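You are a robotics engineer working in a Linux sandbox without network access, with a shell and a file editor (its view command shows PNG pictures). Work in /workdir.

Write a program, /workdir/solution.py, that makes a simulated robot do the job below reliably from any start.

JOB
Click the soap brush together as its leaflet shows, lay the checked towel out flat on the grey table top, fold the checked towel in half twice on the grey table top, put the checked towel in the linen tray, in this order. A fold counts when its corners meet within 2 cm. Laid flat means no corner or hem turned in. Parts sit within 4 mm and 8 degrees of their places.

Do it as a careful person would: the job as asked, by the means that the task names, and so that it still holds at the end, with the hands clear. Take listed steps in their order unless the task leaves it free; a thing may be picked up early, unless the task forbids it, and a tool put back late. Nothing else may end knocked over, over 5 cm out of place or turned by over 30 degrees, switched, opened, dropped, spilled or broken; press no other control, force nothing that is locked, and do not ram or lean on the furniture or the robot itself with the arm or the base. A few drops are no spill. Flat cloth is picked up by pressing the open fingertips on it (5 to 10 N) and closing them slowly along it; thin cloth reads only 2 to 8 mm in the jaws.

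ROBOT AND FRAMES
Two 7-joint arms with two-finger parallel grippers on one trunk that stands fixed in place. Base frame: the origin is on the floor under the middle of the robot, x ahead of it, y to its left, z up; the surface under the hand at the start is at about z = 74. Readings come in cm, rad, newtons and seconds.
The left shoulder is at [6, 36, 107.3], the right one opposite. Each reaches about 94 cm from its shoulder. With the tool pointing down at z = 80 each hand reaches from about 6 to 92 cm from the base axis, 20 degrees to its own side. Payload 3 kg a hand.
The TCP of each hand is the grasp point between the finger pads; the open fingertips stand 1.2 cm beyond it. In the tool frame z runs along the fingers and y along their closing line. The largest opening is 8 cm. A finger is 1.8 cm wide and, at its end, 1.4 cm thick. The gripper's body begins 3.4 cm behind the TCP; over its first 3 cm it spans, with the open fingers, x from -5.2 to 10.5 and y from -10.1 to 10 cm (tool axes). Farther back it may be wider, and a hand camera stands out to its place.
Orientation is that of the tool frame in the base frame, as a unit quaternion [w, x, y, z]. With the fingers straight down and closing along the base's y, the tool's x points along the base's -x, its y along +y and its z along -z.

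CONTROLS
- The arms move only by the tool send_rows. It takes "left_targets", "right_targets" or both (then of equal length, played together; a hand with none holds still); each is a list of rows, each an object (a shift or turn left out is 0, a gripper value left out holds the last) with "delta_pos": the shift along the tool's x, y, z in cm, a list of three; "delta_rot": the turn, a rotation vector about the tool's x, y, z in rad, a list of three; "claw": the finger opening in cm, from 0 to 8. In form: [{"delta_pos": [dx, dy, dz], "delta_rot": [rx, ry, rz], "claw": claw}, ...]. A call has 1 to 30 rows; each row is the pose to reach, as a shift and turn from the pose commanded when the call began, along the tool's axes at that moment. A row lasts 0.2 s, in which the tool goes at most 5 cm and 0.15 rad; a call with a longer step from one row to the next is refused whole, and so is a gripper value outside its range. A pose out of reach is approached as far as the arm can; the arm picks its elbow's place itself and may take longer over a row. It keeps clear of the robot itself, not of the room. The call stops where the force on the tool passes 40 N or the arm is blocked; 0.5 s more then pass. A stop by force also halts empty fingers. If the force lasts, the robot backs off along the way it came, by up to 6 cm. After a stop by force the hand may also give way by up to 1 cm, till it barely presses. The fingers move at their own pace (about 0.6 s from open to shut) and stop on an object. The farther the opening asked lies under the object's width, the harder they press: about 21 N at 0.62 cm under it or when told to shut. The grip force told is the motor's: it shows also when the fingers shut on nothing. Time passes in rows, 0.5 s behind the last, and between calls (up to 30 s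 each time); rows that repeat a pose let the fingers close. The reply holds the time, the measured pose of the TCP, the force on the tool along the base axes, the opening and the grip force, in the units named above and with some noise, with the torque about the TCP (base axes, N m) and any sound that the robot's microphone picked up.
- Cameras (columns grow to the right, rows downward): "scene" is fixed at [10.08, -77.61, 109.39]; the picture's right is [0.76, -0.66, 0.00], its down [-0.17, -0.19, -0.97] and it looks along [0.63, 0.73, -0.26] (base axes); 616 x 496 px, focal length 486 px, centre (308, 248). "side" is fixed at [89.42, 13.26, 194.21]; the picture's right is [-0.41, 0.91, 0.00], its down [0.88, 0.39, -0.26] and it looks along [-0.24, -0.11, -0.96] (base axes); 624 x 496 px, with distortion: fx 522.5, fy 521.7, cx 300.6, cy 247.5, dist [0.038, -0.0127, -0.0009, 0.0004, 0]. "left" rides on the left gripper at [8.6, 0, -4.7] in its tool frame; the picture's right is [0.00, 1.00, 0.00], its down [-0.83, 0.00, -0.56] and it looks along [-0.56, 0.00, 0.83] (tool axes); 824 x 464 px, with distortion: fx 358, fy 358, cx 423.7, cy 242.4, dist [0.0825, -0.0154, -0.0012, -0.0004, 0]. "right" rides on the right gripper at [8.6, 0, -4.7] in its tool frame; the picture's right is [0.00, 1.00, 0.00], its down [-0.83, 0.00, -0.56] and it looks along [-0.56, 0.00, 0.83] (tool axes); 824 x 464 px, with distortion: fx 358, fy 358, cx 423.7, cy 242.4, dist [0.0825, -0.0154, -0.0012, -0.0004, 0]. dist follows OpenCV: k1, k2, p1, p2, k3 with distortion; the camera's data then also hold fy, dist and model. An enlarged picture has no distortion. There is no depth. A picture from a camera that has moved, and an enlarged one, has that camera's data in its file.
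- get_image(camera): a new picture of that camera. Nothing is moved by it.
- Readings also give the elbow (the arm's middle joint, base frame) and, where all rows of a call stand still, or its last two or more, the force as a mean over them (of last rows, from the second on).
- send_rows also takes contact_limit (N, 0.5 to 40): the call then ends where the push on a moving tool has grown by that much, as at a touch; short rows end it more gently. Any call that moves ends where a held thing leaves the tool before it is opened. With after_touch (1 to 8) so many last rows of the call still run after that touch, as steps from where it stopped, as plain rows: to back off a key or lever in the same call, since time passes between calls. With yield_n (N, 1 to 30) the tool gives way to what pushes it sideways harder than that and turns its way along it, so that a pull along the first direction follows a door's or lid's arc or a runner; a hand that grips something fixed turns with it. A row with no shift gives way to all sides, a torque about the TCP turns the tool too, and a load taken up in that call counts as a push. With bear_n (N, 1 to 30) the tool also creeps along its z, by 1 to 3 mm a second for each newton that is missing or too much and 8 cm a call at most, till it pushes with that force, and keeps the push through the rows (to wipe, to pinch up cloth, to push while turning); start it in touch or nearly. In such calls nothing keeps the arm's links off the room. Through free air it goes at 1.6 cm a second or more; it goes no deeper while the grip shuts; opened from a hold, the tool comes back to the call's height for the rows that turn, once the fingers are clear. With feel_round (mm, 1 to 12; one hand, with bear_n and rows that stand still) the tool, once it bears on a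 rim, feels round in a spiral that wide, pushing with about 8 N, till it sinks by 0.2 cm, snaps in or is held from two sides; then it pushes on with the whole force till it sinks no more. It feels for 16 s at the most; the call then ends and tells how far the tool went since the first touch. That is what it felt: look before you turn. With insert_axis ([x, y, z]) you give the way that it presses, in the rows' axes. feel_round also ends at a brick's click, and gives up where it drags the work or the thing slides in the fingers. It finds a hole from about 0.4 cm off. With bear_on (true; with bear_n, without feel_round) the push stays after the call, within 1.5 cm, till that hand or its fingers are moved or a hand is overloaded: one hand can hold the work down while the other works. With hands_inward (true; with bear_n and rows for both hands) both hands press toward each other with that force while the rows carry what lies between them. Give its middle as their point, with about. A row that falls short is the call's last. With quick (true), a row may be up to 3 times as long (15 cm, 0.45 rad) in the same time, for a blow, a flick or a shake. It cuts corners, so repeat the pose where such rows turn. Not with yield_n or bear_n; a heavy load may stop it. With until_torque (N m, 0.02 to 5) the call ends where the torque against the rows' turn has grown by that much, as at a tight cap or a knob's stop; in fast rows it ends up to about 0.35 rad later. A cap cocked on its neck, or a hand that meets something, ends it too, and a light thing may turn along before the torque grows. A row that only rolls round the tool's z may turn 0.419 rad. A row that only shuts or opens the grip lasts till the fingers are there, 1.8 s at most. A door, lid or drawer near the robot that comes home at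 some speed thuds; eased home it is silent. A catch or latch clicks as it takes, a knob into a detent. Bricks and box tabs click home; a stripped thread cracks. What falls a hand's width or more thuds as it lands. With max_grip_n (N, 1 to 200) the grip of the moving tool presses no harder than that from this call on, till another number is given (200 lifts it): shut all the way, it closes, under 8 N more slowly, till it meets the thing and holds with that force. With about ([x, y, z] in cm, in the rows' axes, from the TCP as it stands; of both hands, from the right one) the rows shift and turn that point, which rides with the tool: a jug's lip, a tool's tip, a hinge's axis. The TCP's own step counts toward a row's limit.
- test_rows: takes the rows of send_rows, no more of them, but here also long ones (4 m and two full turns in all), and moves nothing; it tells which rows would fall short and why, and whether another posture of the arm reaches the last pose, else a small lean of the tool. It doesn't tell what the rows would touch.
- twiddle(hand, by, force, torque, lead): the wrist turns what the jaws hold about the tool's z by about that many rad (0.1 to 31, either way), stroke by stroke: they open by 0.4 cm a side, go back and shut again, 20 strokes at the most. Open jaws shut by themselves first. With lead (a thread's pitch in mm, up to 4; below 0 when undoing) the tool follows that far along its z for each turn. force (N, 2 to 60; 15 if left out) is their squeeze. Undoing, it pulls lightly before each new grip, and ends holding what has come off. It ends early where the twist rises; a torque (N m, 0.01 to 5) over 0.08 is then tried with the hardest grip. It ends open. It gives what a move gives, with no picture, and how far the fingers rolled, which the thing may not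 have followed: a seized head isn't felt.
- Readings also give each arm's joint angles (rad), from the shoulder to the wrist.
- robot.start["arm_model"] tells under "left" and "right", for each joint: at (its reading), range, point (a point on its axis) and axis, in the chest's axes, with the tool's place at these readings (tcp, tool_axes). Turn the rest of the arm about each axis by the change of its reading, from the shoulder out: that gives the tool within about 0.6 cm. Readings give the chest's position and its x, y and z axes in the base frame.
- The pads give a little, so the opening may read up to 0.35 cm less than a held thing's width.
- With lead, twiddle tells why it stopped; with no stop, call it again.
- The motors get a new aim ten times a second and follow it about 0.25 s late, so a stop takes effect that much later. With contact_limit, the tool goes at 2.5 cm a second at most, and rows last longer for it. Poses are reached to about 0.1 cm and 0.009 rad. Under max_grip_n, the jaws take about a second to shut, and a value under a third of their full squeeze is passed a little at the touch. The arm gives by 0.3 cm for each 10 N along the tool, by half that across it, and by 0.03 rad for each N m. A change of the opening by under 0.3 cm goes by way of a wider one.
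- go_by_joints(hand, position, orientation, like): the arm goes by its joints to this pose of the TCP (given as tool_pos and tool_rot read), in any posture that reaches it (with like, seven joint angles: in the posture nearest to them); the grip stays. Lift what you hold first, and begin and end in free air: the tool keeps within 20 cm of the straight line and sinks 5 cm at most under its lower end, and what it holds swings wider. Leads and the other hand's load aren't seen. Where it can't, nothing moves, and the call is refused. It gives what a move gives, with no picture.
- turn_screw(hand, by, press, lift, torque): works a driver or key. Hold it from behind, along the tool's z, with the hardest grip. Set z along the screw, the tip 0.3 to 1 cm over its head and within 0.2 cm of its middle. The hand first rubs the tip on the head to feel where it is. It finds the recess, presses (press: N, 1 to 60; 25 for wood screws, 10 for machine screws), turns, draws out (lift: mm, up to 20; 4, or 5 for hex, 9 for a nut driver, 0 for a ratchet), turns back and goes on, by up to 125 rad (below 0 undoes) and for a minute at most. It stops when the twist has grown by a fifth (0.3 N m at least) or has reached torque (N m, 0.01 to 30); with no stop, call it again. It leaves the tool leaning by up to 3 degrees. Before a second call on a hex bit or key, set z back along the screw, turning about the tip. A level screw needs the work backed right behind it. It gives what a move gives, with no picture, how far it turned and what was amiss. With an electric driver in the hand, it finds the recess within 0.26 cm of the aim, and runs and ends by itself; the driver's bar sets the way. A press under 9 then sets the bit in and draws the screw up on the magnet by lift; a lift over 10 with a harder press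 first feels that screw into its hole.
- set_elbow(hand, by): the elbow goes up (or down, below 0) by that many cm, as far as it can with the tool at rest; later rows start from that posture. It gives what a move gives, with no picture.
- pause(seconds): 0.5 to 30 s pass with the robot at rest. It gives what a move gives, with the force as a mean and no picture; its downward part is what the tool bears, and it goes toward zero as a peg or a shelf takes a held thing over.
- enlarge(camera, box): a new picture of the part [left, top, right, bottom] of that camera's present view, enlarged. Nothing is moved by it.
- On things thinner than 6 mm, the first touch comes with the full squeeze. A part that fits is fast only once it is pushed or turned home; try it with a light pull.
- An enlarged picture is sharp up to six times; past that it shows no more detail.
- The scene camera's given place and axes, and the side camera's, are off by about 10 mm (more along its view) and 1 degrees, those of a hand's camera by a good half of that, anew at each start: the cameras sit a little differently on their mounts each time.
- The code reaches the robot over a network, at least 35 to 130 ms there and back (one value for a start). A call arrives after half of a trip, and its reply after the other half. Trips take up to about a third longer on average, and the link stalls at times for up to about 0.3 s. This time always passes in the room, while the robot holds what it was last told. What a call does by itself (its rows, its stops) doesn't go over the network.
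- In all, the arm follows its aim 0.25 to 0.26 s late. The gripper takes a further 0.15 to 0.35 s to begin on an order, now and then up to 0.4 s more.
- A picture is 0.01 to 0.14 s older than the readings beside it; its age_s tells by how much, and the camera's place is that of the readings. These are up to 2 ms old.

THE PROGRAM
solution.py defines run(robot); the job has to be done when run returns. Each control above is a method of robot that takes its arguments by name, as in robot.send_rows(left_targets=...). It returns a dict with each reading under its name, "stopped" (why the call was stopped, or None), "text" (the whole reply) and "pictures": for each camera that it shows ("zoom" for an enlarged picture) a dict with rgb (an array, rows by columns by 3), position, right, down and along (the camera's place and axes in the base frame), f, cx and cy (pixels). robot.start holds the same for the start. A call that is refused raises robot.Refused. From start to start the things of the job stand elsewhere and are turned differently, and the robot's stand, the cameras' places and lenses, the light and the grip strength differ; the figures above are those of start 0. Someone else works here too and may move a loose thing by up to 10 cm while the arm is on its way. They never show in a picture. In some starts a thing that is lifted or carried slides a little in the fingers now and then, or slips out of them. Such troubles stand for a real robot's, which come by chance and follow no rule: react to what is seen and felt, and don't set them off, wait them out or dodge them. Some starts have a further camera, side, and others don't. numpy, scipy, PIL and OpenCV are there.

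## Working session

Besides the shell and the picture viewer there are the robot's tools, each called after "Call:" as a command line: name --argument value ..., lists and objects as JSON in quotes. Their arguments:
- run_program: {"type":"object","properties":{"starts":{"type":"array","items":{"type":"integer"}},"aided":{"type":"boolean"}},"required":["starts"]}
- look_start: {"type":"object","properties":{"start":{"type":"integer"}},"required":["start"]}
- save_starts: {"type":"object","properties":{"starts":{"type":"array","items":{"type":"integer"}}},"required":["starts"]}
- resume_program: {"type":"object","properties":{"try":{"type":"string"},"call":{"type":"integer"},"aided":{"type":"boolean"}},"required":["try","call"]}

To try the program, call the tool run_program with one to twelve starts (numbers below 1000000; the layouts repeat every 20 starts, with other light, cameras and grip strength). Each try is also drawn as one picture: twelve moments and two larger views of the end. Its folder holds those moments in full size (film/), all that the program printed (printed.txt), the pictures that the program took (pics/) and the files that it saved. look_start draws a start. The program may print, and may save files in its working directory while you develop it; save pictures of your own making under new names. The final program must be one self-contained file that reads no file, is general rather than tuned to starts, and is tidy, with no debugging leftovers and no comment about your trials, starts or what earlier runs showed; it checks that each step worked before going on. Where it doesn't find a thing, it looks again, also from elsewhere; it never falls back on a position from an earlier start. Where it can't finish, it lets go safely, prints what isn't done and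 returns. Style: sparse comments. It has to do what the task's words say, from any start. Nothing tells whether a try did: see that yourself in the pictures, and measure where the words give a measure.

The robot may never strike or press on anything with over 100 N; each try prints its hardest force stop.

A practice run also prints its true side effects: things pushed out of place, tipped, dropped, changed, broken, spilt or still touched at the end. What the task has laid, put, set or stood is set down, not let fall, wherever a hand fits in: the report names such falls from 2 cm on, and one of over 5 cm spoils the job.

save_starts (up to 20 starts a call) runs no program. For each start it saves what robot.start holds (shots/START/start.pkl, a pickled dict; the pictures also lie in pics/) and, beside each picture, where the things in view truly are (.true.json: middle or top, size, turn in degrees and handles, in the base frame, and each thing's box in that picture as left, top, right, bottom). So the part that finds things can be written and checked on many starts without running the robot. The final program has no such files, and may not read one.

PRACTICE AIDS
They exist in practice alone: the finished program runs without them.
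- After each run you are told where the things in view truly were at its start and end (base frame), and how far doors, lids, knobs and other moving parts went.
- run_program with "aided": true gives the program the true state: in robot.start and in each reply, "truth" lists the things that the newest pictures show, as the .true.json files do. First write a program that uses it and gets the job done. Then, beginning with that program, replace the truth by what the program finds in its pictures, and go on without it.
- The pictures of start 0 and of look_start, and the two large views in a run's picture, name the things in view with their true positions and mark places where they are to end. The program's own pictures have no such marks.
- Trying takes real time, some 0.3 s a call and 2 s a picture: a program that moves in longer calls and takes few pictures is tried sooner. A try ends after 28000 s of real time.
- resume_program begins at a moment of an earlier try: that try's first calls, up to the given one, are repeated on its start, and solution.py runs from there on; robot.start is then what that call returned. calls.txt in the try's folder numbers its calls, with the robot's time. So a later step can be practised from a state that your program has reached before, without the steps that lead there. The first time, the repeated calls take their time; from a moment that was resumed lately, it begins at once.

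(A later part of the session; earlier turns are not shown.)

```bash
cd /workdir && cat dev.py exp.py full.py ed.py tw.sh cyc.sh pics.sh pl.sh
```

```text
import sys,glob,time,pickle,json
for _f in sorted(glob.glob('/workdir/src/*.py')):
    exec(compile(open(_f).read(),_f,'exec'))
np.set_printoptions(precision=2,suppress=True,linewidth=200)
T0=time.time()
def truth(r):
    return {t['name']:t for t in r.get('truth',[])}
def log(A,tag,hands=HANDS):
    r=A.last
    extra=[l for l in r['text'].split('\n') if not l.startswith(('left_','right_','chest','time','left joints','right joints'))]
    print(f"[{time.time()-T0:.0f}|{r['time']}] {tag}", *(f"{h[0]}:{r[h+'_tool_pos']} w{r[h+'_gripper_width']} g{r[h+'_grip_force']} F{A.force(h)}" for h in hands), [e[:150] for e in extra] or '')
def pj(c,p):
    d=np.array(p)-c['position']; z=d@c['along']
    return c['cx']+c['f']*(d@c['right'])/z, c['cy']+c['f']*(d@c['down'])/z, z
def zoom(robot,cam,p,half,c=None):
    c=c or robot.get_image(camera=cam)['pictures'][cam]
    u,v,z=pj(c,p); h=half*c['f']/z
    H,W=c['rgb'].shape[:2]
    return robot.enlarge(camera=cam,box=[int(max(0,u-h)),int(max(0,v-h)),int(min(W,u+h)),int(min(H,v+h))])
import builtins,os
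_LOG=open('log.txt','a',buffering=1) if '/runs/' in os.getcwd() else sys.stdout
def print(*a,**k): builtins.print(*a,file=_LOG,**k)
def tw(r):
    t=truth(r).get('checked towel')
    return t and (t['own_corners'],t['lies_open'])
def loadpic(f):
    d=json.load(open(f[:-4]+'.json')); d['rgb']=cv2.imread(f)[:,:,::-1].copy(); return d

CAM=np.array([8.6,0,-4.7]); ALONG=np.array([-0.563,0,0.826])
def viewpose(target,d,yaw,pitch,roll=0):
    R=turn([roll,0,0])@down(yaw,pitch)
    return (np.array(target)-d*(R@ALONG)-R@CAM,R)
_N=[0]
def snap(A,h,tag,box=None,mount=None):
    r=A.robot.get_image(camera=h) if box is None else A.robot.enlarge(camera=h,box=box)
    p=r['pictures'][h if box is None else 'zoom']; _N[0]+=1
    os.makedirs('d',exist_ok=True); n=f'd/{_N[0]:03d}_{tag}_{h}'
    cv2.imwrite(n+'.png',p['rgb'][:,:,::-1])
    d={k:(v.tolist() if hasattr(v,'tolist') else v) for k,v in p.items() if k!='rgb'}
    d['last']={k:v for k,v in A.last.items() if k.startswith(('left_','right_'))}; d['truth']=r.get('truth')
    json.dump(d,open(n+'.json','w'))
    TR.update(truth(r))
    return View(p,mount)
TR={}

class Spy:
    """wraps robot: logs every call, saves pictures with truth"""
    def __init__(s,robot): s.r=robot; s.start=robot.start; s.Refused=robot.Refused; s.last=robot.start; s.n=0; TR.update(truth(robot.start))
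    def __getattr__(s,name):
        f=getattr(s.r,name)
        def call(**k):
            import inspect
            s.n+=1; r=f(**k); TR.update(truth(r))
            who=[fr.function for fr in inspect.stack(0)[1:7] if fr.function not in('send','move','go','grip','carry','look','run','<module>','_run_code','_run_module_as_main','wrapped','g')][:2]
            if 'left_tool_pos' in r:
                s.last=r
                hs=[h for h in HANDS if h+'_targets' in k] or HANDS
                extra=[l[:110] for l in r['text'].split('\n') if not l.startswith(('left_','right_','chest','time','left joints','right joints'))]
                extra=['touch' if 'as much as was asked' in e else e for e in extra]
                print(f"{s.n} [{time.time()-T0:.0f}|{r['time']}] {'<'.join(who)}", *(f"{h[0]}:{np.round(r[h+'_tool_pos'],1).tolist()} w{r[h+'_gripper_width']} g{r[h+'_grip_force']:.0f} F{np.round(r[h+'_contact_force']).astype(int).tolist()}".replace(', ',',') for h in hs), *extra)
            for cam,p in r.get('pictures',{}).items():
                os.makedirs('d',exist_ok=True); n=f"d/{s.n:03d}_{who[-1] if who else 'run'}_{k['camera']}"
                cv2.imwrite(n+'.png',p['rgb'][:,:,::-1])
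                d={a:(v.tolist() if hasattr(v,'tolist') else v) for a,v in p.items() if a!='rgb'}
                d['last']={a:v for a,v in s.last.items() if a.startswith(('left_','right_'))}; d['truth']=r.get('truth')
                json.dump(d,open(n+'.json','w')); CUR[0]=n
                if tw(r) and 'towel' in SHOW and tw(r)!=CUR[1]: print('     truth',str(tw(r)).replace(', ',',')); CUR[1]=tw(r)
            return r
        return call
CUR=['d/000',None]; SHOW={'towel'}
def drawcloth(c):
    im=c.plan.rgb[:,:,::-1].copy(); im[~c.plan.seen]//=2
    for p in c.plan.pixel(c.outline[::4]): cv2.circle(im,tuple(np.int32(p).tolist()),0,(255,0,255),-1)
    for k in c.corners():
        a,b=(tuple(np.int32(c.plan.pixel(p)).tolist()) for p in (k.place,k.place+3*k.inward))
        cv2.line(im,a,b,(0,0,255),1); cv2.putText(im,f'{k.flaw:.1f}',a,0,0.5,(255,0,0),2)
    return im
def hook():
    ci=Cloth.__init__
    def wrapped(self,plan,*a,**k):
        ci(self,plan,*a,**k); im=drawcloth(self)
        if len(self.outline)>100:
            h=Sheet(self.outline); print(f'     sheet mid {h.middle} L{h.lengths} W{h.widths} rag {h.ragged:.1f} blunt {h.blunt:.1f} area {self.area:.0f}')
        if 'checked towel' in TR:
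            for i,p in enumerate(TR['checked towel']['own_corners']):
                q=tuple(np.int32(plan.pixel(plan.view.slide(p,plan.z))).tolist()); cv2.circle(im,q,5,(0,255,255),1); cv2.putText(im,str(i),(q[0]-16,q[1]+14),0,0.5,(0,255,255),2)
        cv2.imwrite(CUR[0]+'_plan.jpg',im)
        np.savez_compressed(CUR[0]+'_plan.npz',rgb=plan.rgb,seen=plan.seen,origin=plan.origin,cell=plan.cell,z=plan.z,eye=plan.view.eye)
    Cloth.__init__=wrapped
def TrueSite():
    tb=TR['grey table top']['top']; t=TR['linen tray']; tray=(np.array(t.get('top',t.get('centre'))[:2]),math.radians(t['yaw']+90))
    t=TR['soap brush leaflet']; a=math.radians(t['yaw']+90)
    s=Site(tb[0]-30.75,tb[1]+48,tray,(np.array(t['centre'][:2])-9.9*heading(a),a))
    t=TR['ring rest']; s.rest=(np.array(t['centre'][:2]),math.radians(t['yaw']+90))
    for n,t in TR.items():
        if n in('brush dish','bristle head','soap chamber','push top'): s.posts[n]=(np.array(t['centre'][:2]),max(t['size'][:2])/2,t['foot_top_z'][1]-74)
    return s
def xcal(A,E):
    V=[E.look(h) for h in HANDS]
    A.move({h:at(A.pos(h),108) for h in HANDS})
    for x,y,d,yaw,pitch,roll in [(78,12,60,0.3,0.3,0),(68,0,50,0.9,0.0,0.15),(64,0,50,-0.3,-0.45,0.55),(58,18,50,-0.6,-0.8,0.15),(52,26,56,0,-0.55,0),(70,22,62,0,-0.35,0)]:
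        A.move({h:viewpose([x,SIDE[h]*y,74],d,-SIDE[h]*yaw,pitch,-SIDE[h]*roll) for h in HANDS},hold=1)
        V+=[E.look(h) for h in HANDS]
    E.mounts,P=fit_mounts(V,HANDS*7); print('mounts',E.mounts); pickle.dump(E.mounts,open(f'/workdir/cache/m{NUM}.pkl','wb'))
def sidepic(robot,p,half=28):
    return zoom(robot,'scene',p,half,robot.start['pictures'].get('scene'))

import re,traceback
sys.path.insert(0,'/workdir')
NUM=int((re.findall(r'start(\d+)',os.getcwd()) or [0])[-1])
def prime(robot,cal=True):
    """works both from a start and from a resumed moment"""
    import lay
    TR.update(lay.layout(NUM)); TR.update(json.load(open('/workdir/cache/leaf.json')).get(str(NUM%20),{}))
    hook(); R=Spy(robot)
    if 'arm_model' not in robot.start or 'left' not in robot.start.get('pictures',{}) or 'right' not in robot.start.get('pictures',{}):
        st=dict(R.pause(seconds=0.5)); st['arm_model']=pickle.load(open(f'/workdir/shots/{NUM%20}/start.pkl','rb'))['arm_model']
        st['pictures']={h:R.get_image(camera=h)['pictures'][h] for h in HANDS}; R.start=st
    A=Arms(R); E=Eyes(R,A); f=f'/workdir/cache/m{NUM}.pkl'
    if os.path.exists(f): E.mounts=pickle.load(open(f,'rb'))
    elif cal: xcal(A,E)
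    return R,A,E
def guarded(f):
    def run(robot):
        try: f(robot)
        except Exception: print(traceback.format_exc()[-900:])
    return run
def clear_parts(A):
    """dev: shove everything that is in the towel's way to the left edge"""
    S=TrueSite(); lim=S.tray[0][1]+13+48
    for name,z,w in (('push top',1.5,6),('soap chamber',2.6,8),('bristle head',4.2,6),('brush dish',2.3,4)):
        p,r,top=S.posts[name]
        if p[1]-r>lim+3: continue
        c=lattice(S.front+np.arange(5,34),S.left-np.arange(r+0.5,14),(74,)); ok=S.gaps(c,(name,))>r+1.5
        to=c[np.argmax(c[:,1]-100*~ok-0.01*abs(c[:,0]-p[0]))][:2]; off=np.array([-3.7*(r>4),0])
        rot=A.leaned('left',at(max(p,to,key=lambda q:q[0])+off,74+z+8),down(-1.57))[1]
        A.go('left',(at(p+off,86),rot),at(p+off,74+z),claw=w); A.grip(['left'],0,max_grip_n=25)
        A.go('left',at(p+off,80+z),at(to+off,80+z),at(to+off,74+z)); A.grip(['left'],min(w,A.width('left')+1.5)); A.go('left',at(to+off,86))
        TR[name]['centre'][:2]=to.tolist(); S.posts[name]=(to,r,top)
def own(R):
    R.get_image(camera='scene'); return np.array(TR['checked towel']['own_corners'])
def variant():
    n=int(open('/workdir/cache/n').read()); open('/workdir/cache/n','w').write(str(n+1)); print('VARIANT',n); return n
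def spread():
    C=np.array(TR['checked towel']['own_corners'])[:,:2]
    return f"01 {C[1]-C[0]} 32 {C[2]-C[3]} 30 {C[0]-C[3]} 21 {C[1]-C[2]} max {max(dist(a,b) for a in C for b in C):.1f}"
def traced(obj,*names):
    for n in names:
        def g(*a,f=getattr(obj,n),n=n,**k):
            v=f(*a,**k); print('   ',n,'->',v); return v
        setattr(obj,n,g)
DEBUG={}
def loadview(f,mounts=None):
    d=loadpic(f); d={k:(np.array(v) if isinstance(v,list) and k!='truth' else v) for k,v in d.items()}
    L=d['last']; hand=min(HANDS,key=lambda h:dist(L[h+'_tool_pos'],d['position']))
    class FA(Arms):
        def __init__(s): s.last=L
    class FR:
        def get_image(s,camera): return {'pictures':{camera:d}}
    E=Eyes.__new__(Eyes); E.arms=FA(); E.robot=FR(); E.mounts=mounts or {h:np.zeros(6) for h in HANDS}
    v=E.look(hand); v.hand=hand; v.truth={t['name']:t for t in d['truth'] or []}; v.arms=E.arms; return v
def surveyed(n):
    d=f"/workdir/runs/0{22 if n<10 else 23}_start{n}"; fs=sorted(glob.glob(d+'/d/*xcal*.png'))
    V=[loadview(f) for f in fs]; c=f'/workdir/cache/sv{n}.pkl'
    if not os.path.exists(c): pickle.dump(fit_mounts(V,[v.hand for v in V]),open(c,'wb'))
    M,P=pickle.load(open(c,'rb')); import lay; T=lay.layout(n); T.update(json.load(open('/workdir/cache/leaf.json')).get(str(n),{}))
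    for v in V: v.remount(M[v.hand]); T.update(v.truth)
    return V,M,P,T
def DEBUG_PRINT(*a): print('   >',*(round(float(v),2) if isinstance(v,(float,np.floating)) else v for v in a))
def brush_truth(R):
    for c in('left','scene'): R.get_image(camera=c)
    d=np.array(TR['brush dish']['centre']); ok=True; out=[]
    for n,z in(('bristle head',76.95),('brush seal',77.9),('soap chamber',80.4),('push top',82.95)):
        e=np.array(TR[n]['centre'])-at(d,z); ok&=np.linalg.norm(e)<0.33 and min(TR[n]['tilt'],180-TR[n]['tilt'])<5; out.append(f"{e.round(2).tolist()}/{TR[n]['tilt']}")
    print('RES brush',ok,d,*out)
def begin(robot):
    import lay
    TR.update(lay.layout(NUM)); hook(); R=Spy(robot); A=Arms(R); E=Eyes(R,A); S,V=survey(A,E)
    pickle.dump(E.mounts,open(f'/workdir/cache/m{NUM}.pkl','wb')); return R,A,E,S,V
def save_site(S):
    pickle.dump(dict(front=S.front,left=S.left,tray=S.tray,leaflet=S.leaflet,rest=S.rest,dish=S.posts.get(DISH)),open(f'/workdir/cache/site{NUM}.pkl','wb'))
def load_site():
    d=pickle.load(open(f'/workdir/cache/site{NUM}.pkl','rb')); S=Site(d['front'],d['left'],d['tray'],d['leaflet']); S.rest=d['rest']; S.posts={DISH:d['dish']}; return S
def DEBUG_STAGE(stage,h,T):
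    t=TR.get('checked towel'); out=''
    if t:
        C=np.array(t['own_corners']); out=f"open {t['lies_open']}"; m=max(dist(a,b) for a in C for b in C)
        if m<7: out+=f" SPREAD {m:.1f} {((C[:,:2]-C[:,:2].mean(0))@h.left).round(1)}"
        elif dist(C[0],C[1])+dist(C[2],C[3])<12: out+=f" PAIRS {(C[1]-C[0])[:2].round(1)} {(C[2]-C[3])[:2].round(1)}"
    neat=f"mid{(h.middle-T.room).round(0)} L{h.lengths.round(1)} W{h.widths.round(1)} r{h.ragged:.1f} b{h.blunt:.1f} a{h.area/47/33:.3f}" if h.ragged<3.5 and h.blunt<4.5 else ''
    print(f"STAGE {stage} @{CUR[0][2:5]} {neat} {out}")
def tsheet():
    C=np.array(TR['checked towel']['own_corners'])[:,:2]; m=C.mean(0)
    return np.array([C[np.argmax((C-m)@s)] for s in ((-1,1),(1,1),(1,-1),(-1,-1))])
def look(T,tag):
    T.stand_over(T.room); c=T.see('right',T.room,(23,32),0.2); h=Sheet(c.outline); DEBUG_STAGE(tag,h,T); return c,h
def stance(T,hand,way,v):
    a,b,c,d=tsheet(); left=unit(a+b-c-d); ahead=-left_of(left)
    p={('left',1):b,('right',1):c,('left',-1):a,('right',-1):d}[hand,way]
    u,w=-SIDE[hand]*left,-way*ahead
    if v[0]=='across': return T.stance(hand,p+v[1]*unit(u+w),bearing(u+w),False,v[2])
    if v[0]=='along': return T.stance(hand,p+v[1]*unit(u+w),bearing(u+w),True,v[2])
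    if v[0]=='par': return T.stance(hand,p+v[1]*w+v[3]*u,bearing(u),False,v[2])
def both(T,ahead,span,height,sl):
    return {h:T.holding(h,T.spot(ahead,SIDE[h]*span/2),height,T.angle-SIDE[h]*(math.pi/2-sl[h])) for h in HANDS}
def cycle(R,T,way,vs,rel,pic=False):
    A=T.arms; vs=dict(zip(HANDS,vs)); print('CYCLE',way,vs,rel)
    try:
        T.pinch({h:stance(T,h,way,vs[h]) for h in HANDS},ease=1.6,press=6)
    except Lost as e:
        print('LOST',e); T.release(HANDS,5); return look(T,'x')
    sl={h:-way*math.pi/4*(vs[h][0]!='par') for h in HANDS}; span=T.span()-3
    T.carry(T.rise(HANDS,8),both(T,-way*4,span,40,sl),both(T,-way*13,span,40,sl))
    span=T.stretch(48)-0.8
    if pic: sidepic(R,at(T.spot(-way*13,0),96),30)
    T.carry(*(both(T,way*a,span,z,sl) for a,z in [(-19,34),(-16,29),(-10,25),(0,15),(10,6),(14.5,rel[0])]),speed=16)
    if pic: [R.get_image(camera=h) for h in HANDS]
    if rel[1]: A.grip(HANDS,0,0,0,rel[2],bear_n=rel[1]); T.twist.clear()
    else: T.release(HANDS,rel[2])
    return look(T,'c')
def tq(A,h): return (A.rot(h).T@np.array(A.last[h+'_wrist_torque']))[0]
def trypinch(R,T,ways,v,press,mode):
    A=T.arms; R.get_image(camera='scene')
    S={h:stance(T,h,ways[h],v) for h in ways}
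    A.move({h:(s[0]+3*UP,s[1]) for h,s in S.items()},{h:(s[0]+0.6*UP,s[1]) for h,s in S.items()},claw=dict.fromkeys(S,v[2]),max_grip_n=200,speed=12)
    A.grip(S,None,None,None,bear_n=press)
    pre={h:f"z{A.pos(h)[2]:.2f} tilt{A.rot(h)[2,1]*1000:.0f} tq{tq(A,h):.2f}" for h in S}; t=A.last['time']
    if mode[0]=='m': st=A.grip(S,0,bear_n=press,max_grip_n=mode[1])
    else: st=A.grip(S,*np.arange(v[2]-mode[1],0.2,-mode[1]),0,bear_n=press)
    t=A.last['time']-t; w={h:A.width(h) for h in S}
    A.move(T.rise(S,1.5),claw=dict.fromkeys(S,0),hold=1)
    print('PINCH',v,press,mode,f'{t:.1f}s',*(f"| {pre[h][:6]} {pre[h].split()[-1]} w{w[h]}>{A.width(h)}/{A.last[h+'_grip_force']:.0f} {'ok' if A.width(h)>0.08 else 'MISS'}" for h in S),'STOP' if st else '')
    A.move({h:(s[0]+0.4*UP,s[1]) for h,s in S.items()})
    A.grip(S,0,0,v[2]+0.5,bear_n=3,max_grip_n=200); A.move(T.rise(S,3))
def layers(axis):
    C=np.array(TR['checked towel']['own_corners']); m=C[:,:2].mean(0)
    print('   > along',((C[:,:2]-m)@axis).round(1),'across',((C[:,:2]-m)@left_of(axis)).round(1),'z',C[:,2]-74,'max',round(max(dist(a,b) for a in C for b in C),1))
def tray(R,T,pack,along,depth,opening,rel):
    A=T.arms; hand,inward='right',bearing(pack.left); layers(pack.left)
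    place=pack.corners[2:].mean(0)+depth*pack.left; middle,angle=T.site.tray
    T.pinch({hand:T.stance(hand,place,inward,along,opening,angle-inward+0.6)},clear=3,press=10)
    lift=[(place+4*pack.left,6,inward),(place+14*pack.left,18,inward),(place+12*pack.left,26,inward),(middle+12*heading(angle),26,angle)]
    T.carry(*({hand:T.holding(hand,*s)} for s in lift),speed=15,hold=3)
    sidepic(R,A.pos(hand)-10*UP,17)
    n=23.8-depth-along*opening/2
    path=[(12,n+3),(9,n-0.5),(15-n,6.5),(11-n,2.6 if rel=='air' else 1.8)]
    T.carry(*({hand:T.holding(hand,middle+a*heading(angle),z,angle,('tray',))} for a,z in path),speed=12)
    if rel=='air': T.release([hand],7)
    else:
        A.grip([hand],0,0,0,opening,bear_n=3); T.twist.clear()
        if along: A.go(hand,A.pos(hand)-at(heading(angle),0)*opening/2,speed=6,bear_n=3)
    c=T.find(middle); DEBUG_STAGE('t',Sheet(c.outline),T); layers(heading(angle))
def closeup(T,hand,p,d=24,yaw=0,pitch=-0.2):
    A=T.arms; A.move(T.rise([hand],8),{hand:T.eyes.pose_for(hand,at(p,74),d,yaw,pitch)},claw={hand:8}); T.eyes.look(hand,at(p,74)+lattice((-7,7),(-7,7),(0,)))
exec(open('/workdir/dev.py').read())
@guarded
def run(robot):
    SHOW.clear(); R,A,E,S,V=begin(robot); B=Brush(A,E,S); T=Towel(A,E,S)
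    B.assemble(V,T.spot(0,LONG/2)); save_site(S); print('RES calls',R.n); SHOW.add('towel')
    T.sight_tray(); T.choose_room(); print('RES room',T.room.round())
    T.stow(); print('RES DONE')
import re
class F:
    def __init__(s,n): s.p='/workdir/src/'+n+'.py'; s.s=open(s.p).read()
    def __enter__(s): return s
    def __exit__(s,t,*a):
        if t is None: open(s.p,'w').write(s.s)
    def r(s,a,b,n=1):
        assert a in s.s,a; s.s=s.s.replace(a,b,n)
    def m(s,name,new,ind='    '):
        m=re.search(r'^'+ind+'def '+name+r'\(.*?\n(?=\n+ {0,%d}\S|\Z)'%len(ind),s.s,re.S|re.M); assert m,name
        s.s=s.s[:m.start()]+new.lstrip('\n')+s.s[m.end()+(0 if new else 1):]
#!/bin/bash
cd /workdir; for d in runs/$1_start${2:-*}; do echo "== $d $(tail -12 $d/log.txt | grep -oE '\[[0-9]+\|[0-9.]+\]' | tail -1)"; sed -n '/RES room/,$p' $d/log.txt | grep -E "^STAGE|^RES|   > |Error|Failed:|reach|passed its|other arm|unwind" | sed -E 's/^([0-9]+) \[[^]]*\] ([a-z_<]*).*(out of reach|passed its limit|other arm).*/\1 \2 \3/; s/^([0-9]+) .*(unwind).*/\1 \2/; s/np.float64//g; s/(\.[0-9])[0-9]{3,}/\1/g; s/pinched //; s/corner \[/c[/; s/^   > //; s/\. / /g; s/\.\]/]/g; s/passed its limit/40N/' | tr -s ' ' | tr '\n' ';' | sed 's/STAGE/\n S/g'; echo; done
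#!/bin/bash
cd /workdir; d=$(ls -d runs/$1_*); grep -E "^CYCLE|^STAGE|LOST|   > |rror|reach|passed its|force on the tool" $d/log.txt | sed -E 's/^([0-9]+) \[[^]]*\] ([a-z_<]*).*(out of reach|force on the tool).*/\1 \2 \3/; s/np.float64//g; s/pinched True/p/; s/^   > //; s/.left.: //; s/.right.: //; s/d02.*//' | tr -s ' ' | tr '\n' ';' | sed 's/CYCLE/\nC/g'; echo
#!/bin/bash
cd /workdir; d=$(ls -d runs/$1_*); python3 mont.py v/a.jpg ${2:-4} ${3:-420} $(for f in $(ls $d/d/*.png | grep -vE 'prime|stand_over'); do p=${f%.png}_plan.jpg; [ -f $p ] && echo $p || echo $f; done | awk '{a[NR]=$0} END{for(i=2;i<=NR;i++) if(!(a[i]~/scene/ && a[i+1]~/scene/)) print a[i]}')
#!/bin/bash
# pl.sh RUN cols width start:call,call ...
cd /workdir; r=$1; c=$2; w=$3; shift 3; fs=""; for a in "$@"; do for k in $(echo ${a#*:} | tr ',' ' '); do fs="$fs $(ls runs/${r}_start${a%:*}/d/$(printf %03d $((10#$k)))_*plan.jpg)"; done; done; python3 mont.py v/a.jpg $c $w $fs
```

```bash
cd /workdir && cat src/b_cam.py src/c_site.py && ./tw.sh 043
```

```text
class View:
    """A picture with the place of its camera; mount corrects that place (shift and turn, camera axes)."""

    def __init__(self, picture, mount=None):
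        self.rgb = np.asarray(picture["rgb"], np.uint8)
        self.lens = np.array([[picture["f"], 0, picture["cx"] - 0.5],
                              [0, picture.get("fy", picture["f"]), picture["cy"] - 0.5], [0, 0, 1]], float)
        self.warp = np.array(picture.get("dist", np.zeros(5)), float)
        self.told = (np.array(picture["position"], float),
                     np.array([picture["right"], picture["down"], picture["along"]], float).T)
        self.clear = np.ones(self.rgb.shape[:2], np.uint8)
        self.remount(np.zeros(6) if mount is None else mount)

    def remount(self, mount):
        self.eye = self.told[0] + self.told[1] @ mount[:3]
        self.axes = self.told[1] @ turn(mount[3:])

    def pixels(self, points):
        q = (np.asarray(points, float) - self.eye) @ self.axes
        x, y = (np.clip(q[..., i] / np.maximum(q[..., 2], 1e-3), -1.5, 1.5) for i in (0, 1))
        k1, k2, p1, p2, k3 = self.warp
        rr = x * x + y * y
        gain = 1 + rr * (k1 + rr * (k2 + rr * k3))
        u = x * gain + 2 * p1 * x * y + p2 * (rr + 2 * x * x)
        v = y * gain + p1 * (rr + 2 * y * y) + 2 * p2 * x * y
        return np.stack([self.lens[0, 0] * u + self.lens[0, 2], self.lens[1, 1] * v + self.lens[1, 2]], -1)

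    def own_rays(self, pixels):
        flat = cv2.undistortPointsIter(np.asarray(pixels, float).reshape(-1, 1, 2), self.lens, self.warp, None, None,
                                       (cv2.TERM_CRITERIA_COUNT, 20, 0)).reshape(-1, 2)
        rays = np.column_stack([flat, np.ones(len(flat))])
        return rays / np.linalg.norm(rays, axis=1, keepdims=True)

    def rays(self, pixels):
        return self.own_rays(pixels) @ self.axes.T

    def hide(self, points):
        """Marks the outline of a convex body as not to be looked at."""
        if ((points - self.eye) @ self.axes[:, 2]).min() > 0.5:
            cv2.fillConvexPoly(self.clear, cv2.convexHull(self.pixels(points).astype(np.int32)), 0)

    def tones(self):
        return np.dstack(tones(self.rgb))

    def sample(self, points):
        """The tones at a table of points, and whether each is in sight."""
        uv = self.pixels(points).astype(np.float32).reshape(-1, points.shape[-2], 2)
        return (cv2.remap(self.tones, uv, None, cv2.INTER_LINEAR, borderMode=cv2.BORDER_REPLICATE).reshape(points.shape),
                cv2.remap(self.clear, uv, None, cv2.INTER_NEAREST).reshape(points.shape[:-1]) > 0)

    def edges(self, points, outward, tone=None):
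        """For each row of points, how plainly an edge runs along it (at most 1), and the share of it in sight."""
        (inside, a), (outside, b) = self.sample(points - outward), self.sample(points + outward)
        step = 10 * np.linalg.norm(inside - outside, axis=-1) if tone is None else (inside - outside) @ np.array(tone)
        seen = a & b
        return (seen * step / (1 + np.abs(step))).sum(-1) / np.maximum(seen.sum(-1), 0.5 * seen.shape[-1]), seen.mean(-1)

    def slide(self, point, z):
        """The point at height z on the line of sight through the given one."""
        ray = np.asarray(point, float) - self.eye
        return self.eye + ray * ((z - self.eye[2]) / ray[..., 2:])


def meet(eyes, rays):
    """The points nearest to bundles of lines; both arrays are (points, lines, 3)."""
    across = np.eye(3) - rays[..., :, None] * rays[..., None, :]
    return np.linalg.solve(across.sum(1) + 1e-9 * np.eye(3), (across @ eyes[..., None]).sum(1))[..., 0]


def match_features(views):
    """Pairs of sight lines to the same spots: (view, view, own ray, own ray) as arrays."""
    sift = cv2.SIFT_create(900, contrastThreshold=0.025)
    found = []
    for view in views:
        keys, codes = sift.detectAndCompute(cv2.cvtColor(view.rgb, cv2.COLOR_RGB2GRAY), None)
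        found.append((view.own_rays(np.array([k.pt for k in keys]) - 0.25), codes) if len(keys) > 9 else None)
    pairs = []
    for i, j in itertools.combinations([k for k, f in enumerate(found) if f], 2):
        base = unit(views[j].eye - views[i].eye)
        normals = np.cross(base, found[i][0] @ views[i].axes.T)
        normals /= np.linalg.norm(normals, axis=1, keepdims=True)
        near = (np.abs(normals @ (found[j][0] @ views[j].axes.T).T) < 0.06).astype(np.uint8)
        for two in cv2.BFMatcher().knnMatch(found[i][1], found[j][1], 2, near):
            if len(two) == 2 and two[0].distance < 0.7 * two[1].distance:
                pairs.append((i, j, found[i][0][two[0].queryIdx], found[j][0][two[0].trainIdx]))
    return [np.array(column) for column in zip(*pairs)]


def fit_mounts(views, owners):
    """Finds how the hand cameras sit, so that sight lines meet. Returns the mounts and the points seen."""
    pairs = match_features(views)
    if not pairs or len(pairs[0]) < 60:
        raise Failed("the hand cameras see too little to be aligned")
    index = np.column_stack(pairs[:2])
    own = np.stack(pairs[2:], 1)

    def lines(x):
        for view, hand in zip(views, owners):
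            view.remount(x[:6] if hand == "left" else x[6:])
        axes = np.array([v.axes for v in views])[index]
        return np.array([v.eye for v in views])[index], (axes @ own[..., None])[..., 0]

    def gaps(x):
        eyes, rays = lines(x)
        base = eyes[:, 1] - eyes[:, 0]
        n0, n1 = np.cross(base, rays[:, 0]), np.cross(base, rays[:, 1])
        return 358 * (n0 * rays[:, 1]).sum(1) / np.sqrt((n0 ** 2).sum(1) + (n1 ** 2).sum(1))

    prior = 0.3 / np.tile([0.5, 0.5, 0.5, 0.01, 0.01, 0.01], 2)
    x = np.zeros(12)
    for scale in (3.0, 1.0, 0.4):
        x = optimize.least_squares(lambda v: np.concatenate([gaps(v), prior * v]), x, loss="cauchy", f_scale=scale,
                                   x_scale=1 / prior, max_nfev=15).x
    eyes, rays = lines(x)
    sound = (np.abs(gaps(x)) < 0.7) & ((rays[:, 0] * rays[:, 1]).sum(1) < 0.99)
    return {"left": x[:6], "right": x[6:]}, meet(eyes[sound], rays[sound])


class Plan:
    """A picture redrawn on a level plane as seen from above, x upward and y to the left."""

    def __init__(self, view, middle, half, z, cell=0.1):
        self.view, self.z, self.cell = view, z, cell
        self.origin = np.asarray(middle, float)[:2] + half
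        rows, cols = np.mgrid[:int(2 * half[0] / cell), :int(2 * half[1] / cell)]
        self.xy = np.stack([self.origin[0] - cell * rows, self.origin[1] - cell * cols], -1)
        uv = view.pixels(np.dstack([self.xy, np.full(rows.shape, z)])).astype(np.float32)
        self.rgb = cv2.remap(view.rgb, uv, None, cv2.INTER_LINEAR, borderMode=cv2.BORDER_REPLICATE)
        self.seen = cv2.remap(view.clear, uv, None, cv2.INTER_NEAREST) > 0

    def place(self, pixels):
        return self.origin - self.cell * np.asarray(pixels, float)[..., ::-1]

    def pixel(self, places):
        return ((self.origin - np.asarray(places, float)[..., :2]) / self.cell)[..., ::-1]

    def sample(self, layer, places):
        p = self.pixel(places)
        return ndimage.map_coordinates(np.asarray(layer, np.float32), [p[..., 1], p[..., 0]], order=1)


def disc(radius):
    size = 2 * int(round(radius)) + 1
    return cv2.getStructuringElement(cv2.MORPH_ELLIPSE, (size, size))


def clearance(mask):
    """Each pixel's distance from the mask."""
    return cv2.distanceTransform((~mask).astype(np.uint8), cv2.DIST_L2, 5)


def closed(mask, radius):
    return clearance(clearance(mask) > radius) > radius


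def opened(mask, radius):
    return cv2.morphologyEx(mask.astype(np.uint8), cv2.MORPH_OPEN, disc(radius)) > 0


def blobs(mask, least=1):
    """The connected pieces of a mask, largest first."""
    count, labels, stats, _ = cv2.connectedComponentsWithStats(mask.astype(np.uint8))
    order = sorted(range(1, count), key=lambda k: -stats[k, cv2.CC_STAT_AREA])
    return [labels == k for k in order[:25] if stats[k, cv2.CC_STAT_AREA] >= least]


def blur(layer, sigma):
    return cv2.GaussianBlur(np.asarray(layer, np.float32), (0, 0), sigma)


def tones(rgb, sigma=0.8):
    """Brightness, greenness and warmth on a log scale, on which shading changes only the first."""
    r, g, b = np.moveaxis(np.log(blur(rgb, sigma) + 3), -1, 0)
    return (r + g + b) / 3, g - (r + b) / 2, r - b


def spread_over(layer, known, sigma):
    """A smooth continuation of a layer from where it is known."""
    small = [cv2.resize(np.float32(a), None, fx=0.125, fy=0.125, interpolation=cv2.INTER_AREA)
             for a in (layer * known, known)]
    level = float(np.median(layer[known])) if known.any() else float(np.median(layer))
    field = (blur(small[0], sigma / 8) + 1e-3 * level) / (blur(small[1], sigma / 8) + 1e-3)
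    return cv2.resize(field, layer.shape[::-1])


class Eyes:
    """Takes pictures with the hand cameras."""

    SIGHT = unit([-0.44, 0.0, 0.90])

    def __init__(self, robot, arms):
        self.robot, self.arms = robot, arms
        self.mounts = {h: np.zeros(6) for h in HANDS}
        self.first = {h: (robot.start["pictures"][h], *arms.pose(h)) for h in HANDS}

    def pose_for(self, hand, target, distance, yaw=0.0, pitch=-0.45):
        """A pose from which the target is seen clear of the fingers, from as steep as the arm allows."""
        for lean in np.arange(pitch, 0.9, 0.05):
            rotation = down(yaw, lean)
            position = np.asarray(target, float) - rotation @ (CAMERA + distance * self.SIGHT)
            if self.arms.slack(hand, position, rotation) > 3.0:
                break
        return position, rotation

    def look(self, hand, points=None):
        """A view from this hand, enlarged to the given points if there are any."""
        position, rotation = self.arms.pose(hand)
        if points is None:
            picture = self.robot.get_image(camera=hand)["pictures"][hand]
        else:
            picture, p0, r0 = self.first[hand]
            uv = View(picture, self.mounts[hand]).pixels((points - position) @ rotation @ r0.T + p0)
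            size = np.array(picture["rgb"].shape[1::-1])
            low = np.clip(uv.min(0), 0, size - 80)
            high = np.clip(uv.max(0), low + 80, size)
            picture = self.robot.enlarge(camera=hand, box=[int(v) for v in (*low, *high)])["pictures"]["zoom"]
        view = View(picture, self.mounts[hand])
        for side in (-1, 1):
            inner = self.arms.width(hand) / 2 - 0.2
            finger = np.vstack([lattice((-1.1, 1.1), (inner, inner + 1.9), (-0.5, TIP + 0.1)),
                                lattice((-1.3, 1.3), (inner, inner + 3.6), (-3.4,))])
            view.hide(finger * [1, side, 1] @ rotation.T + position)
        position, rotation = self.arms.pose(OTHER[hand])
        view.hide(lattice((-5, 5), (-10.5, 10.5), (-12, -3)) @ rotation.T + position)
        return view


TRAY_HALF, TRAY_RIM, TRAY_FLOOR = np.array([15.25, 11.25]), 2.8, 0.6
REST_HALF, REST_HEIGHT = np.array([3.7, 2.2]), 0.7
LEAFLET_HALF, LEAFLET_HEIGHT, LEAFLET_LEAN = 21.0, 26.5, math.radians(30)
HAND_BODY = np.vstack([lattice((-3.2, 0, 3.2), np.linspace(-10.1, 10.1, 7), (-3.4, -10)),
                       lattice((-5.2,), (-4, 0, 4), (-4, -9)),
                       lattice((7, 10.5), (-1.6, 1.6), (-3.4, -8)),
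                       lattice((-5, 5), (-5, 5), (-15, -22))])


def box_gap(excess):
    """The distance from a box, given how far a point lies beyond each pair of its faces."""
    return np.linalg.norm(np.maximum(excess, 0), axis=-1) + np.minimum(excess.max(-1), 0)


class Site:
    """The table and what stands on it. Boxes are (middle, bearing), posts are (middle, radius, height)."""

    def __init__(self, front, left, tray, leaflet):
        self.front, self.left, self.tray, self.leaflet = front, left, tray, leaflet
        self.rest = None
        self.posts = {}

    def on_table(self, xy):
        return (xy[..., 0] > self.front - 0.6) & (xy[..., 1] < self.left + 0.6)

    def gaps(self, points, but=()):
        """Each point's distance from the nearest thing on the table."""
        xy, height = points[..., :2], points[..., 2:] - TABLE
        excess = [np.concatenate([np.linalg.norm(xy - place, axis=-1, keepdims=True) - radius, height - top], -1)
                  for name, (place, radius, top) in self.posts.items() if name not in but]
        for name, box, half, top in (("tray", self.tray, TRAY_HALF, TRAY_RIM), ("rest", self.rest, REST_HALF, REST_HEIGHT)):
            if box and name not in but:
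                excess.append(np.concatenate([np.abs((xy - box[0]) @ frame(box[1])) - half, height - top], -1))
        local = (xy - self.leaflet[0]) @ frame(self.leaflet[1])
        face = height * math.sin(LEAFLET_LEAN) - local[..., :1] * math.cos(LEAFLET_LEAN)
        excess.append(np.concatenate([face, np.abs(local[..., 1:]) - LEAFLET_HALF, height - LEAFLET_HEIGHT], -1))
        return np.min([box_gap(e) for e in excess], axis=0)

    def room_for(self, position, rotation, opening, but=()):
        """The hand's distance from the things on the table, and that of its body from the table."""
        fingers = np.vstack([lattice((-0.9, 0.9), (-opening / 2 - 1.4, 0, opening / 2 + 1.4), (TIP,)),
                             lattice((-1, 1), (-opening / 2 - 2.8, opening / 2 + 2.8), (-2,))])
        body = HAND_BODY @ rotation.T + position
        return min(self.gaps(np.vstack([body, fingers @ rotation.T + position]), but).min(), body[:, 2].min() - TABLE)

    def screen(self, view):
        """Hides the leaflet and the posts in a view."""
        for place, radius, top in self.posts.values():
            view.hide(at(place, TABLE) + np.vstack([circle(radius + 0.6, 0), circle(min(radius, 2.7) + 0.6, top)]))
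        back = LEAFLET_HEIGHT * math.tan(LEAFLET_LEAN)
        view.hide(np.array([at(self.leaflet[0] + frame(self.leaflet[1]) @ [x, side * (LEAFLET_HALF + 0.7)], TABLE + z)
                            for x, z in ((-0.5, 0), (20, 0), (back - 0.5, LEAFLET_HEIGHT + 0.7)) for side in (-1, 1)]))
        return view
== runs/043_start21 [897|547.4]
RES room [65 -4];
 S -1 @123 open 0.22;hems [];r 0.23/17;hang r 53.2;c[-6 14] 1.1;l 0.44/17;span 53.72;c[ 9 -7] 0.13;r 0.24/22;span 40.57;
 S -1 @158 mid[2 0] L[46.7 44.2] W[32 32.2] r1.3 b0.7 a0.942 open 0.94;hems [((0.3), -1)];l 0.28/20 r 0.23/20;span 41.75;
 S -1 @170 mid[-0 0] L[43.3 44.3] W[32 30.8] r1.7 b2.3 a0.889 open 0.87;hems [((1.9), -1)];l 0.26/17 r 0.27/14;span 41.31;
 S -1 @182 mid[-0 0] L[44.1 45.2] W[31.6 31.5] r1.7 b1.5 a0.913 open 0.9;hems [((1.0), 1), ((2.2), -1)];l 0.46/16 r 0.28/17;span 41.42;
 S -1 @194 mid[3 0] L[44.7 46.2] W[31.3 32.4] r2.3 b2.5 a0.903 open 0.9;hems [((1.3), -1)];l 1.01/17 r 0.22/20;span 41.02;
 S -1 @206 mid[-1 0] L[43.4 44.8] W[29.1 30.8] r0.9 b1.0 a0.854 open 0.83;hems [((1.8), 1), ((2.0), -1)];r 0.23/18;hang r 54.7;c[-4 15] 1.23;221 pinch<take_corner 40N;l 0.29/17;span 56.96;c[ 7 -8] 0.2;r 0.26/18;span 41.57;
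 S -1 @244 open 0.52;hems [];r 0.23/16;hang r 51.4;c[-1 11] 0.44;l 0.26/14;263 trail<unravel out of reach;LOST the hand fell short of its aim;264 let_go<stow out of reach;
 S -1 @268 open 0.2;hems [];r 0.23/17;hang r 42.85;c[-10 12] 0.64;283 pinch<take_corner 40N;l 2.94/0;287 trail<unravel out of reach;LOST the hand fell short of its aim;<run_path>.Failed: the towel does not come to lie as it should;
== runs/043_start22 [1422|745.1]
RES room [66 -2];
 S -1 @110 open 0.24;hems [];r 0.44/15;hang r 48.7;c[ 0 12] 0.17;l 0.26/14;hang l 55.6;c[ -0 -11] 0.52;137 pinch<take_corner 40N;r 0.21/15;span 56.65;c[ 7 -9] 0.12;r 0.2/16;span 41.78;
 S -1 @160 open 0.52;hems [];r 0.95/18;hang r 47.05;c[-2 14] 0.74;l 0.27/14;179 trail<unravel out of reach;LOST the hand fell short of its aim;
 S -1 @184 mid[-6 3] L[16.9 16.4] W[13 13.6] r2.7 b2.8 a0.127 open 0.12;hems [];r 0.25/15;hang r 50.35;c[-3 9] 0.46;l 0.3/19;203 trail<unravel out of reach;LOST the hand fell short of its aim;204 let_go<stow out of reach;207 unwind;
 S -1 @209 mid[-2 1] L[18.7 20.4] W[16.1 15.9] r2.2 b2.4 a0.183 open 0.18;hems [];r 0.59/25;hang r 39.7;c[-5 9] 0.22;l 0.29/17;228 trail<unravel out of reach;LOST the hand fell short of its aim;229 let_go<stow out of reach;
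 S -1 @233 open 0.21;hems [];r 0.29/13;hang r 44.2;c[-2 15] 0.7;248 pinch<take_corner 40N;l 0.24/22;252 trail<unravel out of reach;LOST the hand fell short of its aim;253 let_go<stow out of reach;
 S -1 @257 open 0.15;hems [];r 0.29/19;hang r 57.1;c[3 9] 0.86;273 pinch<take_corner 40N;l 0.35/14;span 57.04;c[ 3 -9] 0.47;r 0.21/23;span 40.68;
 S -1 @296 open 0.44;hems [];r 0.29/15;hang r 49.3;c[-2 10] 1.0;l 0.0/0;c[-3 11] 1.02;l 0.0/28;c[-4 8] 0.95;l 0.37/15;331 trail<unravel out of reach;LOST the hand fell short of its aim;332 let_go<stow out of reach;335 unwind;
 S -1 @337 open 0.18;hems [];r 0.28/14;hang r 49.6;c[-4 8] 0.16;l 0.25/15;356 trail<unravel out of reach;LOST the hand fell short of its aim;<run_path>.Failed: the towel does not come to lie as it should;
== runs/043_start24 [851|449.8]
RES room [66 2];
 S -1 @112 open 0.25;hems [];r 0.25/16;hang r 58.9;c[2 8] 0.26;l 0.29/17;span 55.47;c[ 9 -7] 0.12;r 0.27/17;span 40.5;
 S -1 @147 mid[ 0 -0] L[46.6 45.1] W[33.2 31.9] r2.9 b1.8 a0.939 open 0.92;hems [((2.7), 1), ((0.2), -1)];l 0.28/16 r 0.26/17;span 41.97;
 S -1 @159 mid[ 0 -1] L[44.9 46.7] W[32.2 32.8] r1.0 b0.3 a0.968 open 0.95;hems [((0.7), 1), ((1.6), -1)];l 0.23/19 r 0.28/18;span 42.11;
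 S -1 @171 mid[0 0] L[46.7 43.2] W[32.9 31.2] r1.5 b0.5 a0.941 open 0.92;hems [((2.1), 1), ((0.2), -1)];l 0.27/16 r 0.22/16;span 42.0;
 S 0 @183 mid[ 0 -1] L[45.3 46.8] W[32.2 33.1] r1.0 b0.5 a0.981 open 0.96;l 0.27/17 r 0.26/18;
 S 1 @193 mid[-1 -0] L[47.2 47 ] W[17 16.9] r0.7 b0.3 a0.515 open 0.5 PAIRS [ 0.7 -0.1] [ 0.6 -0.2];shut 1.32;r 1.21/15;
 S -1 @203 mid[-3 -3] L[25.4 24.4] W[17.7 16.9] r1.1 b1.6 a0.275 open 0.27 SPREAD 3.0 [-0.8 -0.8 2 -0.4];hems [];r 0.23/17;hang r 36.7;c[ 2 14] 0.34;l 0.36/16;222 trail<unravel out of reach;LOST the hand fell short of its aim;
 S -1 @228 mid[-1 2] L[16.2 14.9] W[13.9 13 ] r2.0 b2.3 a0.125 open 0.12 SPREAD 6.5 [-0.9 -1.8 -0.2 2.9];hems [];r 0.37/17;hang r 24.1;c[ 2 -2] 0.37;LOST no room for the hand;240 let_go<stow out of reach;<run_path>.Failed: the towel does not come to lie as it should;
== runs/043_start26 [871|495.9]
RES room [71 6];
 S -1 @116 mid[-1 -8] L[22.4 22 ] W[18.2 17.6] r2.9 b3.8 a0.239 open 0.23;hems [];r 0.16/24;hang r 60.85;c[2 7] 0.47;l 0.24/14;span 53.87;c[ 8 -5] 0.11;r 0.35/14;span 37.82;
 S -1 @151 mid[-0 2] L[46.6 43.8] W[32.8 31.8] r3.2 b3.6 a0.945 open 0.92;hems [((0.2), -1)];l 0.26/14 r 0.3/14;span 42.41;
 S -1 @163 mid[-0 -1] L[45.7 46 ] W[33.1 32.7] r2.1 b2.9 a0.978 open 0.95;hems [((1.9), 1), ((0.8), -1)];l 0.27/15 r 0.23/14;span 42.02;
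 S -1 @175 mid[-0 -0] L[45.1 46.1] W[32.8 32.7] r2.3 b3.2 a0.964 open 0.94;hems [((2.0), 1), ((1.1), -1)];l 0.27/14 r 0.25/14;span 42.29;
 S -1 @187 mid[-0 -1] L[45.5 46.3] W[32.5 32.7] r2.3 b3.4 a0.966 open 0.94;hems [((2.2), 1), ((1.1), -1)];l 0.27/14 r 0.25/14;span 41.9;
 S -1 @199 mid[-0 -1] L[44.5 45.8] W[32.2 32.7] r2.2 b2.9 a0.947 open 0.92;hems [((2.1), 1), ((1.5), -1)];r 0.25/15;hang r 54.4;c[-5 11] 0.37;l 0.25/14;span 52.57;c[ 7 -5] 0.25;r 0.3/16;span 37.48;
 S -1 @234 mid[0 1] L[42.2 39.3] W[32.6 31.3] r1.7 b0.6 a0.836 open 0.82;hems [((2.0), -1)];l 0.27/13 r 0.25/15;span 37.18;
 S -1 @246 mid[-0 -0] L[41.2 42.5] W[31.9 32.4] r1.0 b1.0 a0.872 open 0.85;hems [((2.9), 1), ((2.3), -1)];l 0.4/15 r 0.26/14;span 37.52;<run_path>.Failed: the towel does not come to lie as it should;
== runs/043_start27 [829|514.6]
RES room [61 8];
 S -1 @116 mid[ 6 -10] L[23.5 22.3] W[15.2 16.4] r2.8 b2.3 a0.224 open 0.21;hems [];r 0.29/17;hang r 46.3;c[-6 7] 0.11;l 0.19/18;hang l 58.9;c[ -8 -12] 0.46;r 0.19/19;span 56.92;c[ 8 -7] 0.11;r 0.3/18;span 41.37;
 S -1 @163 mid[1 1] L[46.6 44.4] W[33.1 31.8] r1.5 b0.5 a0.951 open 0.93;hems [((2.0), 1), ((0.2), -1)];l 0.3/18 r 0.24/17;span 41.83;
 S -1 @175 mid[-0 -0] L[45.3 46.8] W[31.9 32.8] r1.0 b0.4 a0.963 open 0.94;hems [((0.6), 1), ((1.6), -1)];l 0.0/0 r 0.33/18;LOST the pinch came up short;
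 S -1 @185 mid[0 0] L[46.7 44.3] W[32.7 31.6] r1.2 b0.5 a0.956 open 0.93;hems [((1.6), 1), ((0.3), -1)];l 0.0/11 r 0.25/17;LOST the pinch came up short;
 S -1 @195 mid[-0 -0] L[46.3 46.1] W[32.8 32.1] r1.1 b1.4 a0.977 open 0.96;hems [((0.9), 1), ((1.3), -1)];l 0.31/16 r 0.33/17;span 39.59;
 S -1 @207 open 0.87;hems [((2.4), 1), ((0.7), -1)];r 0.22/14;hang r 56.35;c[-3 13] 0.24;l 0.2/22;span 56.87;c[ 9 -8] 0.19;r 0.34/14;span 42.67;
 S -1 @242 mid[-0 0] L[46.4 44.6] W[32.2 31.5] r1.2 b1.3 a0.956 open 0.94;hems [((2.1), 1), ((0.6), -1)];l 0.26/16 r 0.26/18;span 41.64;
 S -1 @254 mid[-0 -0] L[44.7 46.6] W[32 32.7] r0.8 b0.3 a0.969 open 0.96;hems [((0.6), 1), ((1.3), -1)];l 0.25/22 r 0.33/18;span 42.98;<run_path>.Failed: the towel does not come to lie as it should;
== runs/043_start28 [1164|652.8]
RES room [61 3];
 S -1 @120 open 0.24;hems [];r 0.43/14;hang r 49.45;c[-2 13] 0.3;l 0.31/16;hang l 53.65;c[ 4 -12] 0.63;r 0.25/16;span 50.48;c[10 -8] 0.2;r 0.2/16;span 41.13;
 S -1 @167 mid[ 2 -0] L[42.9 43.1] W[32.6 32.9] r1.4 b2.1 a0.908 open 0.9;hems [];r 0.24/15;hang r 50.5;c[ 2 13] 0.14;l 0.29/16;hang l 47.35;c[ -0 -14] 0.63;r 0.56/16;hang r 51.7;c[-6 11] 0.36;l 0.27/16;span 52.95;c[ 4 -12] 0.37;r 0.26/16;span 41.19;
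 S -1 @229 open 0.41;hems [((2.2), 1)];l 0.0/24 r 0.28/16;LOST the pinch came up short;
 S -1 @242 open 0.41;hems [];r 0.23/16;hang r 52.9;c[0 9] 0.12;l 0.24/16;span 55.2;c[ 4 -9] 0.12;r 0.26/16;span 41.8;
 S -1 @280 open 0.44;hems [((2.1), 1)];l 0.33/16 r 0.26/16;span 40.99;
 S -1 @295 open 0.44;hems [((2.8), 1)];299 pinch<spread 40N;l 1.99/0 r 2.46/0;LOST the towel slipped out;
 S -1 @308 open 0.44;hems [((3.3), 1)];l 0.43/17;315 trail<unravel out of reach;LOST the hand fell short of its aim;
 S -1 @320 mid[-5 8] L[20.5 21.9] W[12.5 15.4] r2.4 b3.3 a0.182 open 0.18;hems [];r 0.37/16;hang r 43.75;c[-5 13] 0.57;l 0.37/17;339 trail<unravel out of reach;LOST the hand fell short of its aim;<run_path>.Failed: the towel does not come to lie as it should;
== runs/043_start30 [1163|618.4]
RES room [51 -4];
 S -1 @111 open 0.21;hems [];r 0.26/16;hang r 45.25;c[ 3 12] 0.53;l 0.25/16;hang l 40.75;c[ -3 -18] 0.23;r 0.27/17;hang r 46.75;c[-1 16] 0.31;l 0.27/16;hang l 50.35;c[ 0 -17] 0.58;r 0.35/16;span 56.8;c[ 1 -5] 0.85;r 0.25/17;span 35.47;183 unwind;
 S -1 @185 mid[ 1 -1] L[41.1 39.8] W[30.9 32.8] r2.4 b1.1 a0.820 open 0.8;hems [((2.2), -1)];l 0.26/14 r 0.29/16;span 35.77;
 S -1 @197 mid[-0 1] L[38.7 41.6] W[32.5 32.1] r1.1 b0.7 a0.831 open 0.8;hems [((2.6), 1)];l 0.27/17 r 0.29/17;span 36.13;
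 S -1 @209 mid[ 1 -1] L[41.6 41.3] W[31.6 31.8] r3.5 b3.1 a0.828 open 0.81;hems [((2.1), -1)];l 0.25/18 r 0.26/19;span 37.18;
 S -1 @221 mid[-0 0] L[40.6 41.4] W[32 32.7] r0.9 b0.5 a0.855 open 0.83;hems [((2.6), 1), ((2.7), -1)];l 0.25/16 r 0.27/17;span 36.35;
 S -1 @233 open 0.76;hems [];r 0.27/19;hang r 52.75;c[ 0 16] 0.92;248 pinch<take_corner 40N;l 2.31/0;LOST the towel slipped out;
 S -1 @255 open 0.15;hems [];r 0.21/17;hang r 47.8;c[ 2 15] 0.98;l 0.29/17;274 trail<unravel out of reach;LOST the hand fell short of its aim;
 S -1 @279 mid[-2 2] L[15.2 15.5] W[14.7 12.6] r2.3 b1.8 a0.125 open 0.12;hems [];r 0.98/15;hang r 25.0;c[11 -6] 0.93;LOST no room for the hand;<run_path>.Failed: the towel does not come to lie as it should;
== runs/043_start31 [951|555.2]
RES room [66 14];
 S -1 @134 mid[ -1 -12] L[24.4 22.7] W[17.5 16.9] r3.2 b4.3 a0.228 open 0.22;hems [];r 0.34/16;hang r 48.25;c[-2 11] 0.6;l 0.28/17;hang l 56.8;c[-10 -8] 0.87;r 0.3/16;span 52.78;c[ 8 -11] 0.17;r 0.26/16;span 43.34;
 S -1 @181 mid[2 1] L[46.6 45.9] W[29.9 32.3] r1.2 b1.1 a0.949 open 0.94;hems [((2.0), 1), ((0.4), -1)];l 0.27/16 r 0.23/16;span 41.88;
 S -1 @193 mid[-0 -0] L[45.4 47.3] W[32.6 31.5] r1.8 b2.6 a0.977 open 0.95;hems [((0.9), 1), ((1.3), -1)];l 0.24/17 r 0.27/16;span 42.66;
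 S -1 @205 mid[3 2] L[46.6 46.3] W[33 32.5] r3.4 b3.5 a0.942 open 0.91;hems [((0.7), 1), ((0.2), -1)];l 0.0/25 r 0.22/17;LOST the pinch came up short;
 S -1 @215 mid[1 2] L[45.5 47.2] W[29.7 31.6] r1.0 b0.9 a0.929 open 0.9;hems [((0.5), 1), ((1.4), -1)];l 0.36/16 r 0.0/25;LOST the pinch came up short;
 S -1 @225 mid[3 2] L[46.3 46 ] W[32.2 33 ] r3.1 b3.7 a0.932 open 0.91;hems [((1.5), 1), ((1.0), -1)];r 0.31/17;hang r 49.9;c[-1 16] 0.48;l 0.28/17;hang l 51.7;c[ -4 -14] 0.78;r 0.49/13;span 51.14;c[ 10 -10] 0.33;r 0.28/16;span 42.67;
 S -1 @272 open 0.83;hems [((1.5), 1), ((2.3), -1)];l 0.24/16 r 0.26/16;span 42.7;
 S -1 @284 mid[3 1] L[44.1 46 ] W[28.6 31.1] r2.2 b1.8 a0.884 open 0.85;hems [((1.4), -1)];l 0.41/17 r 0.27/14;span 40.99;<run_path>.Failed: the towel does not come to lie as it should;
```

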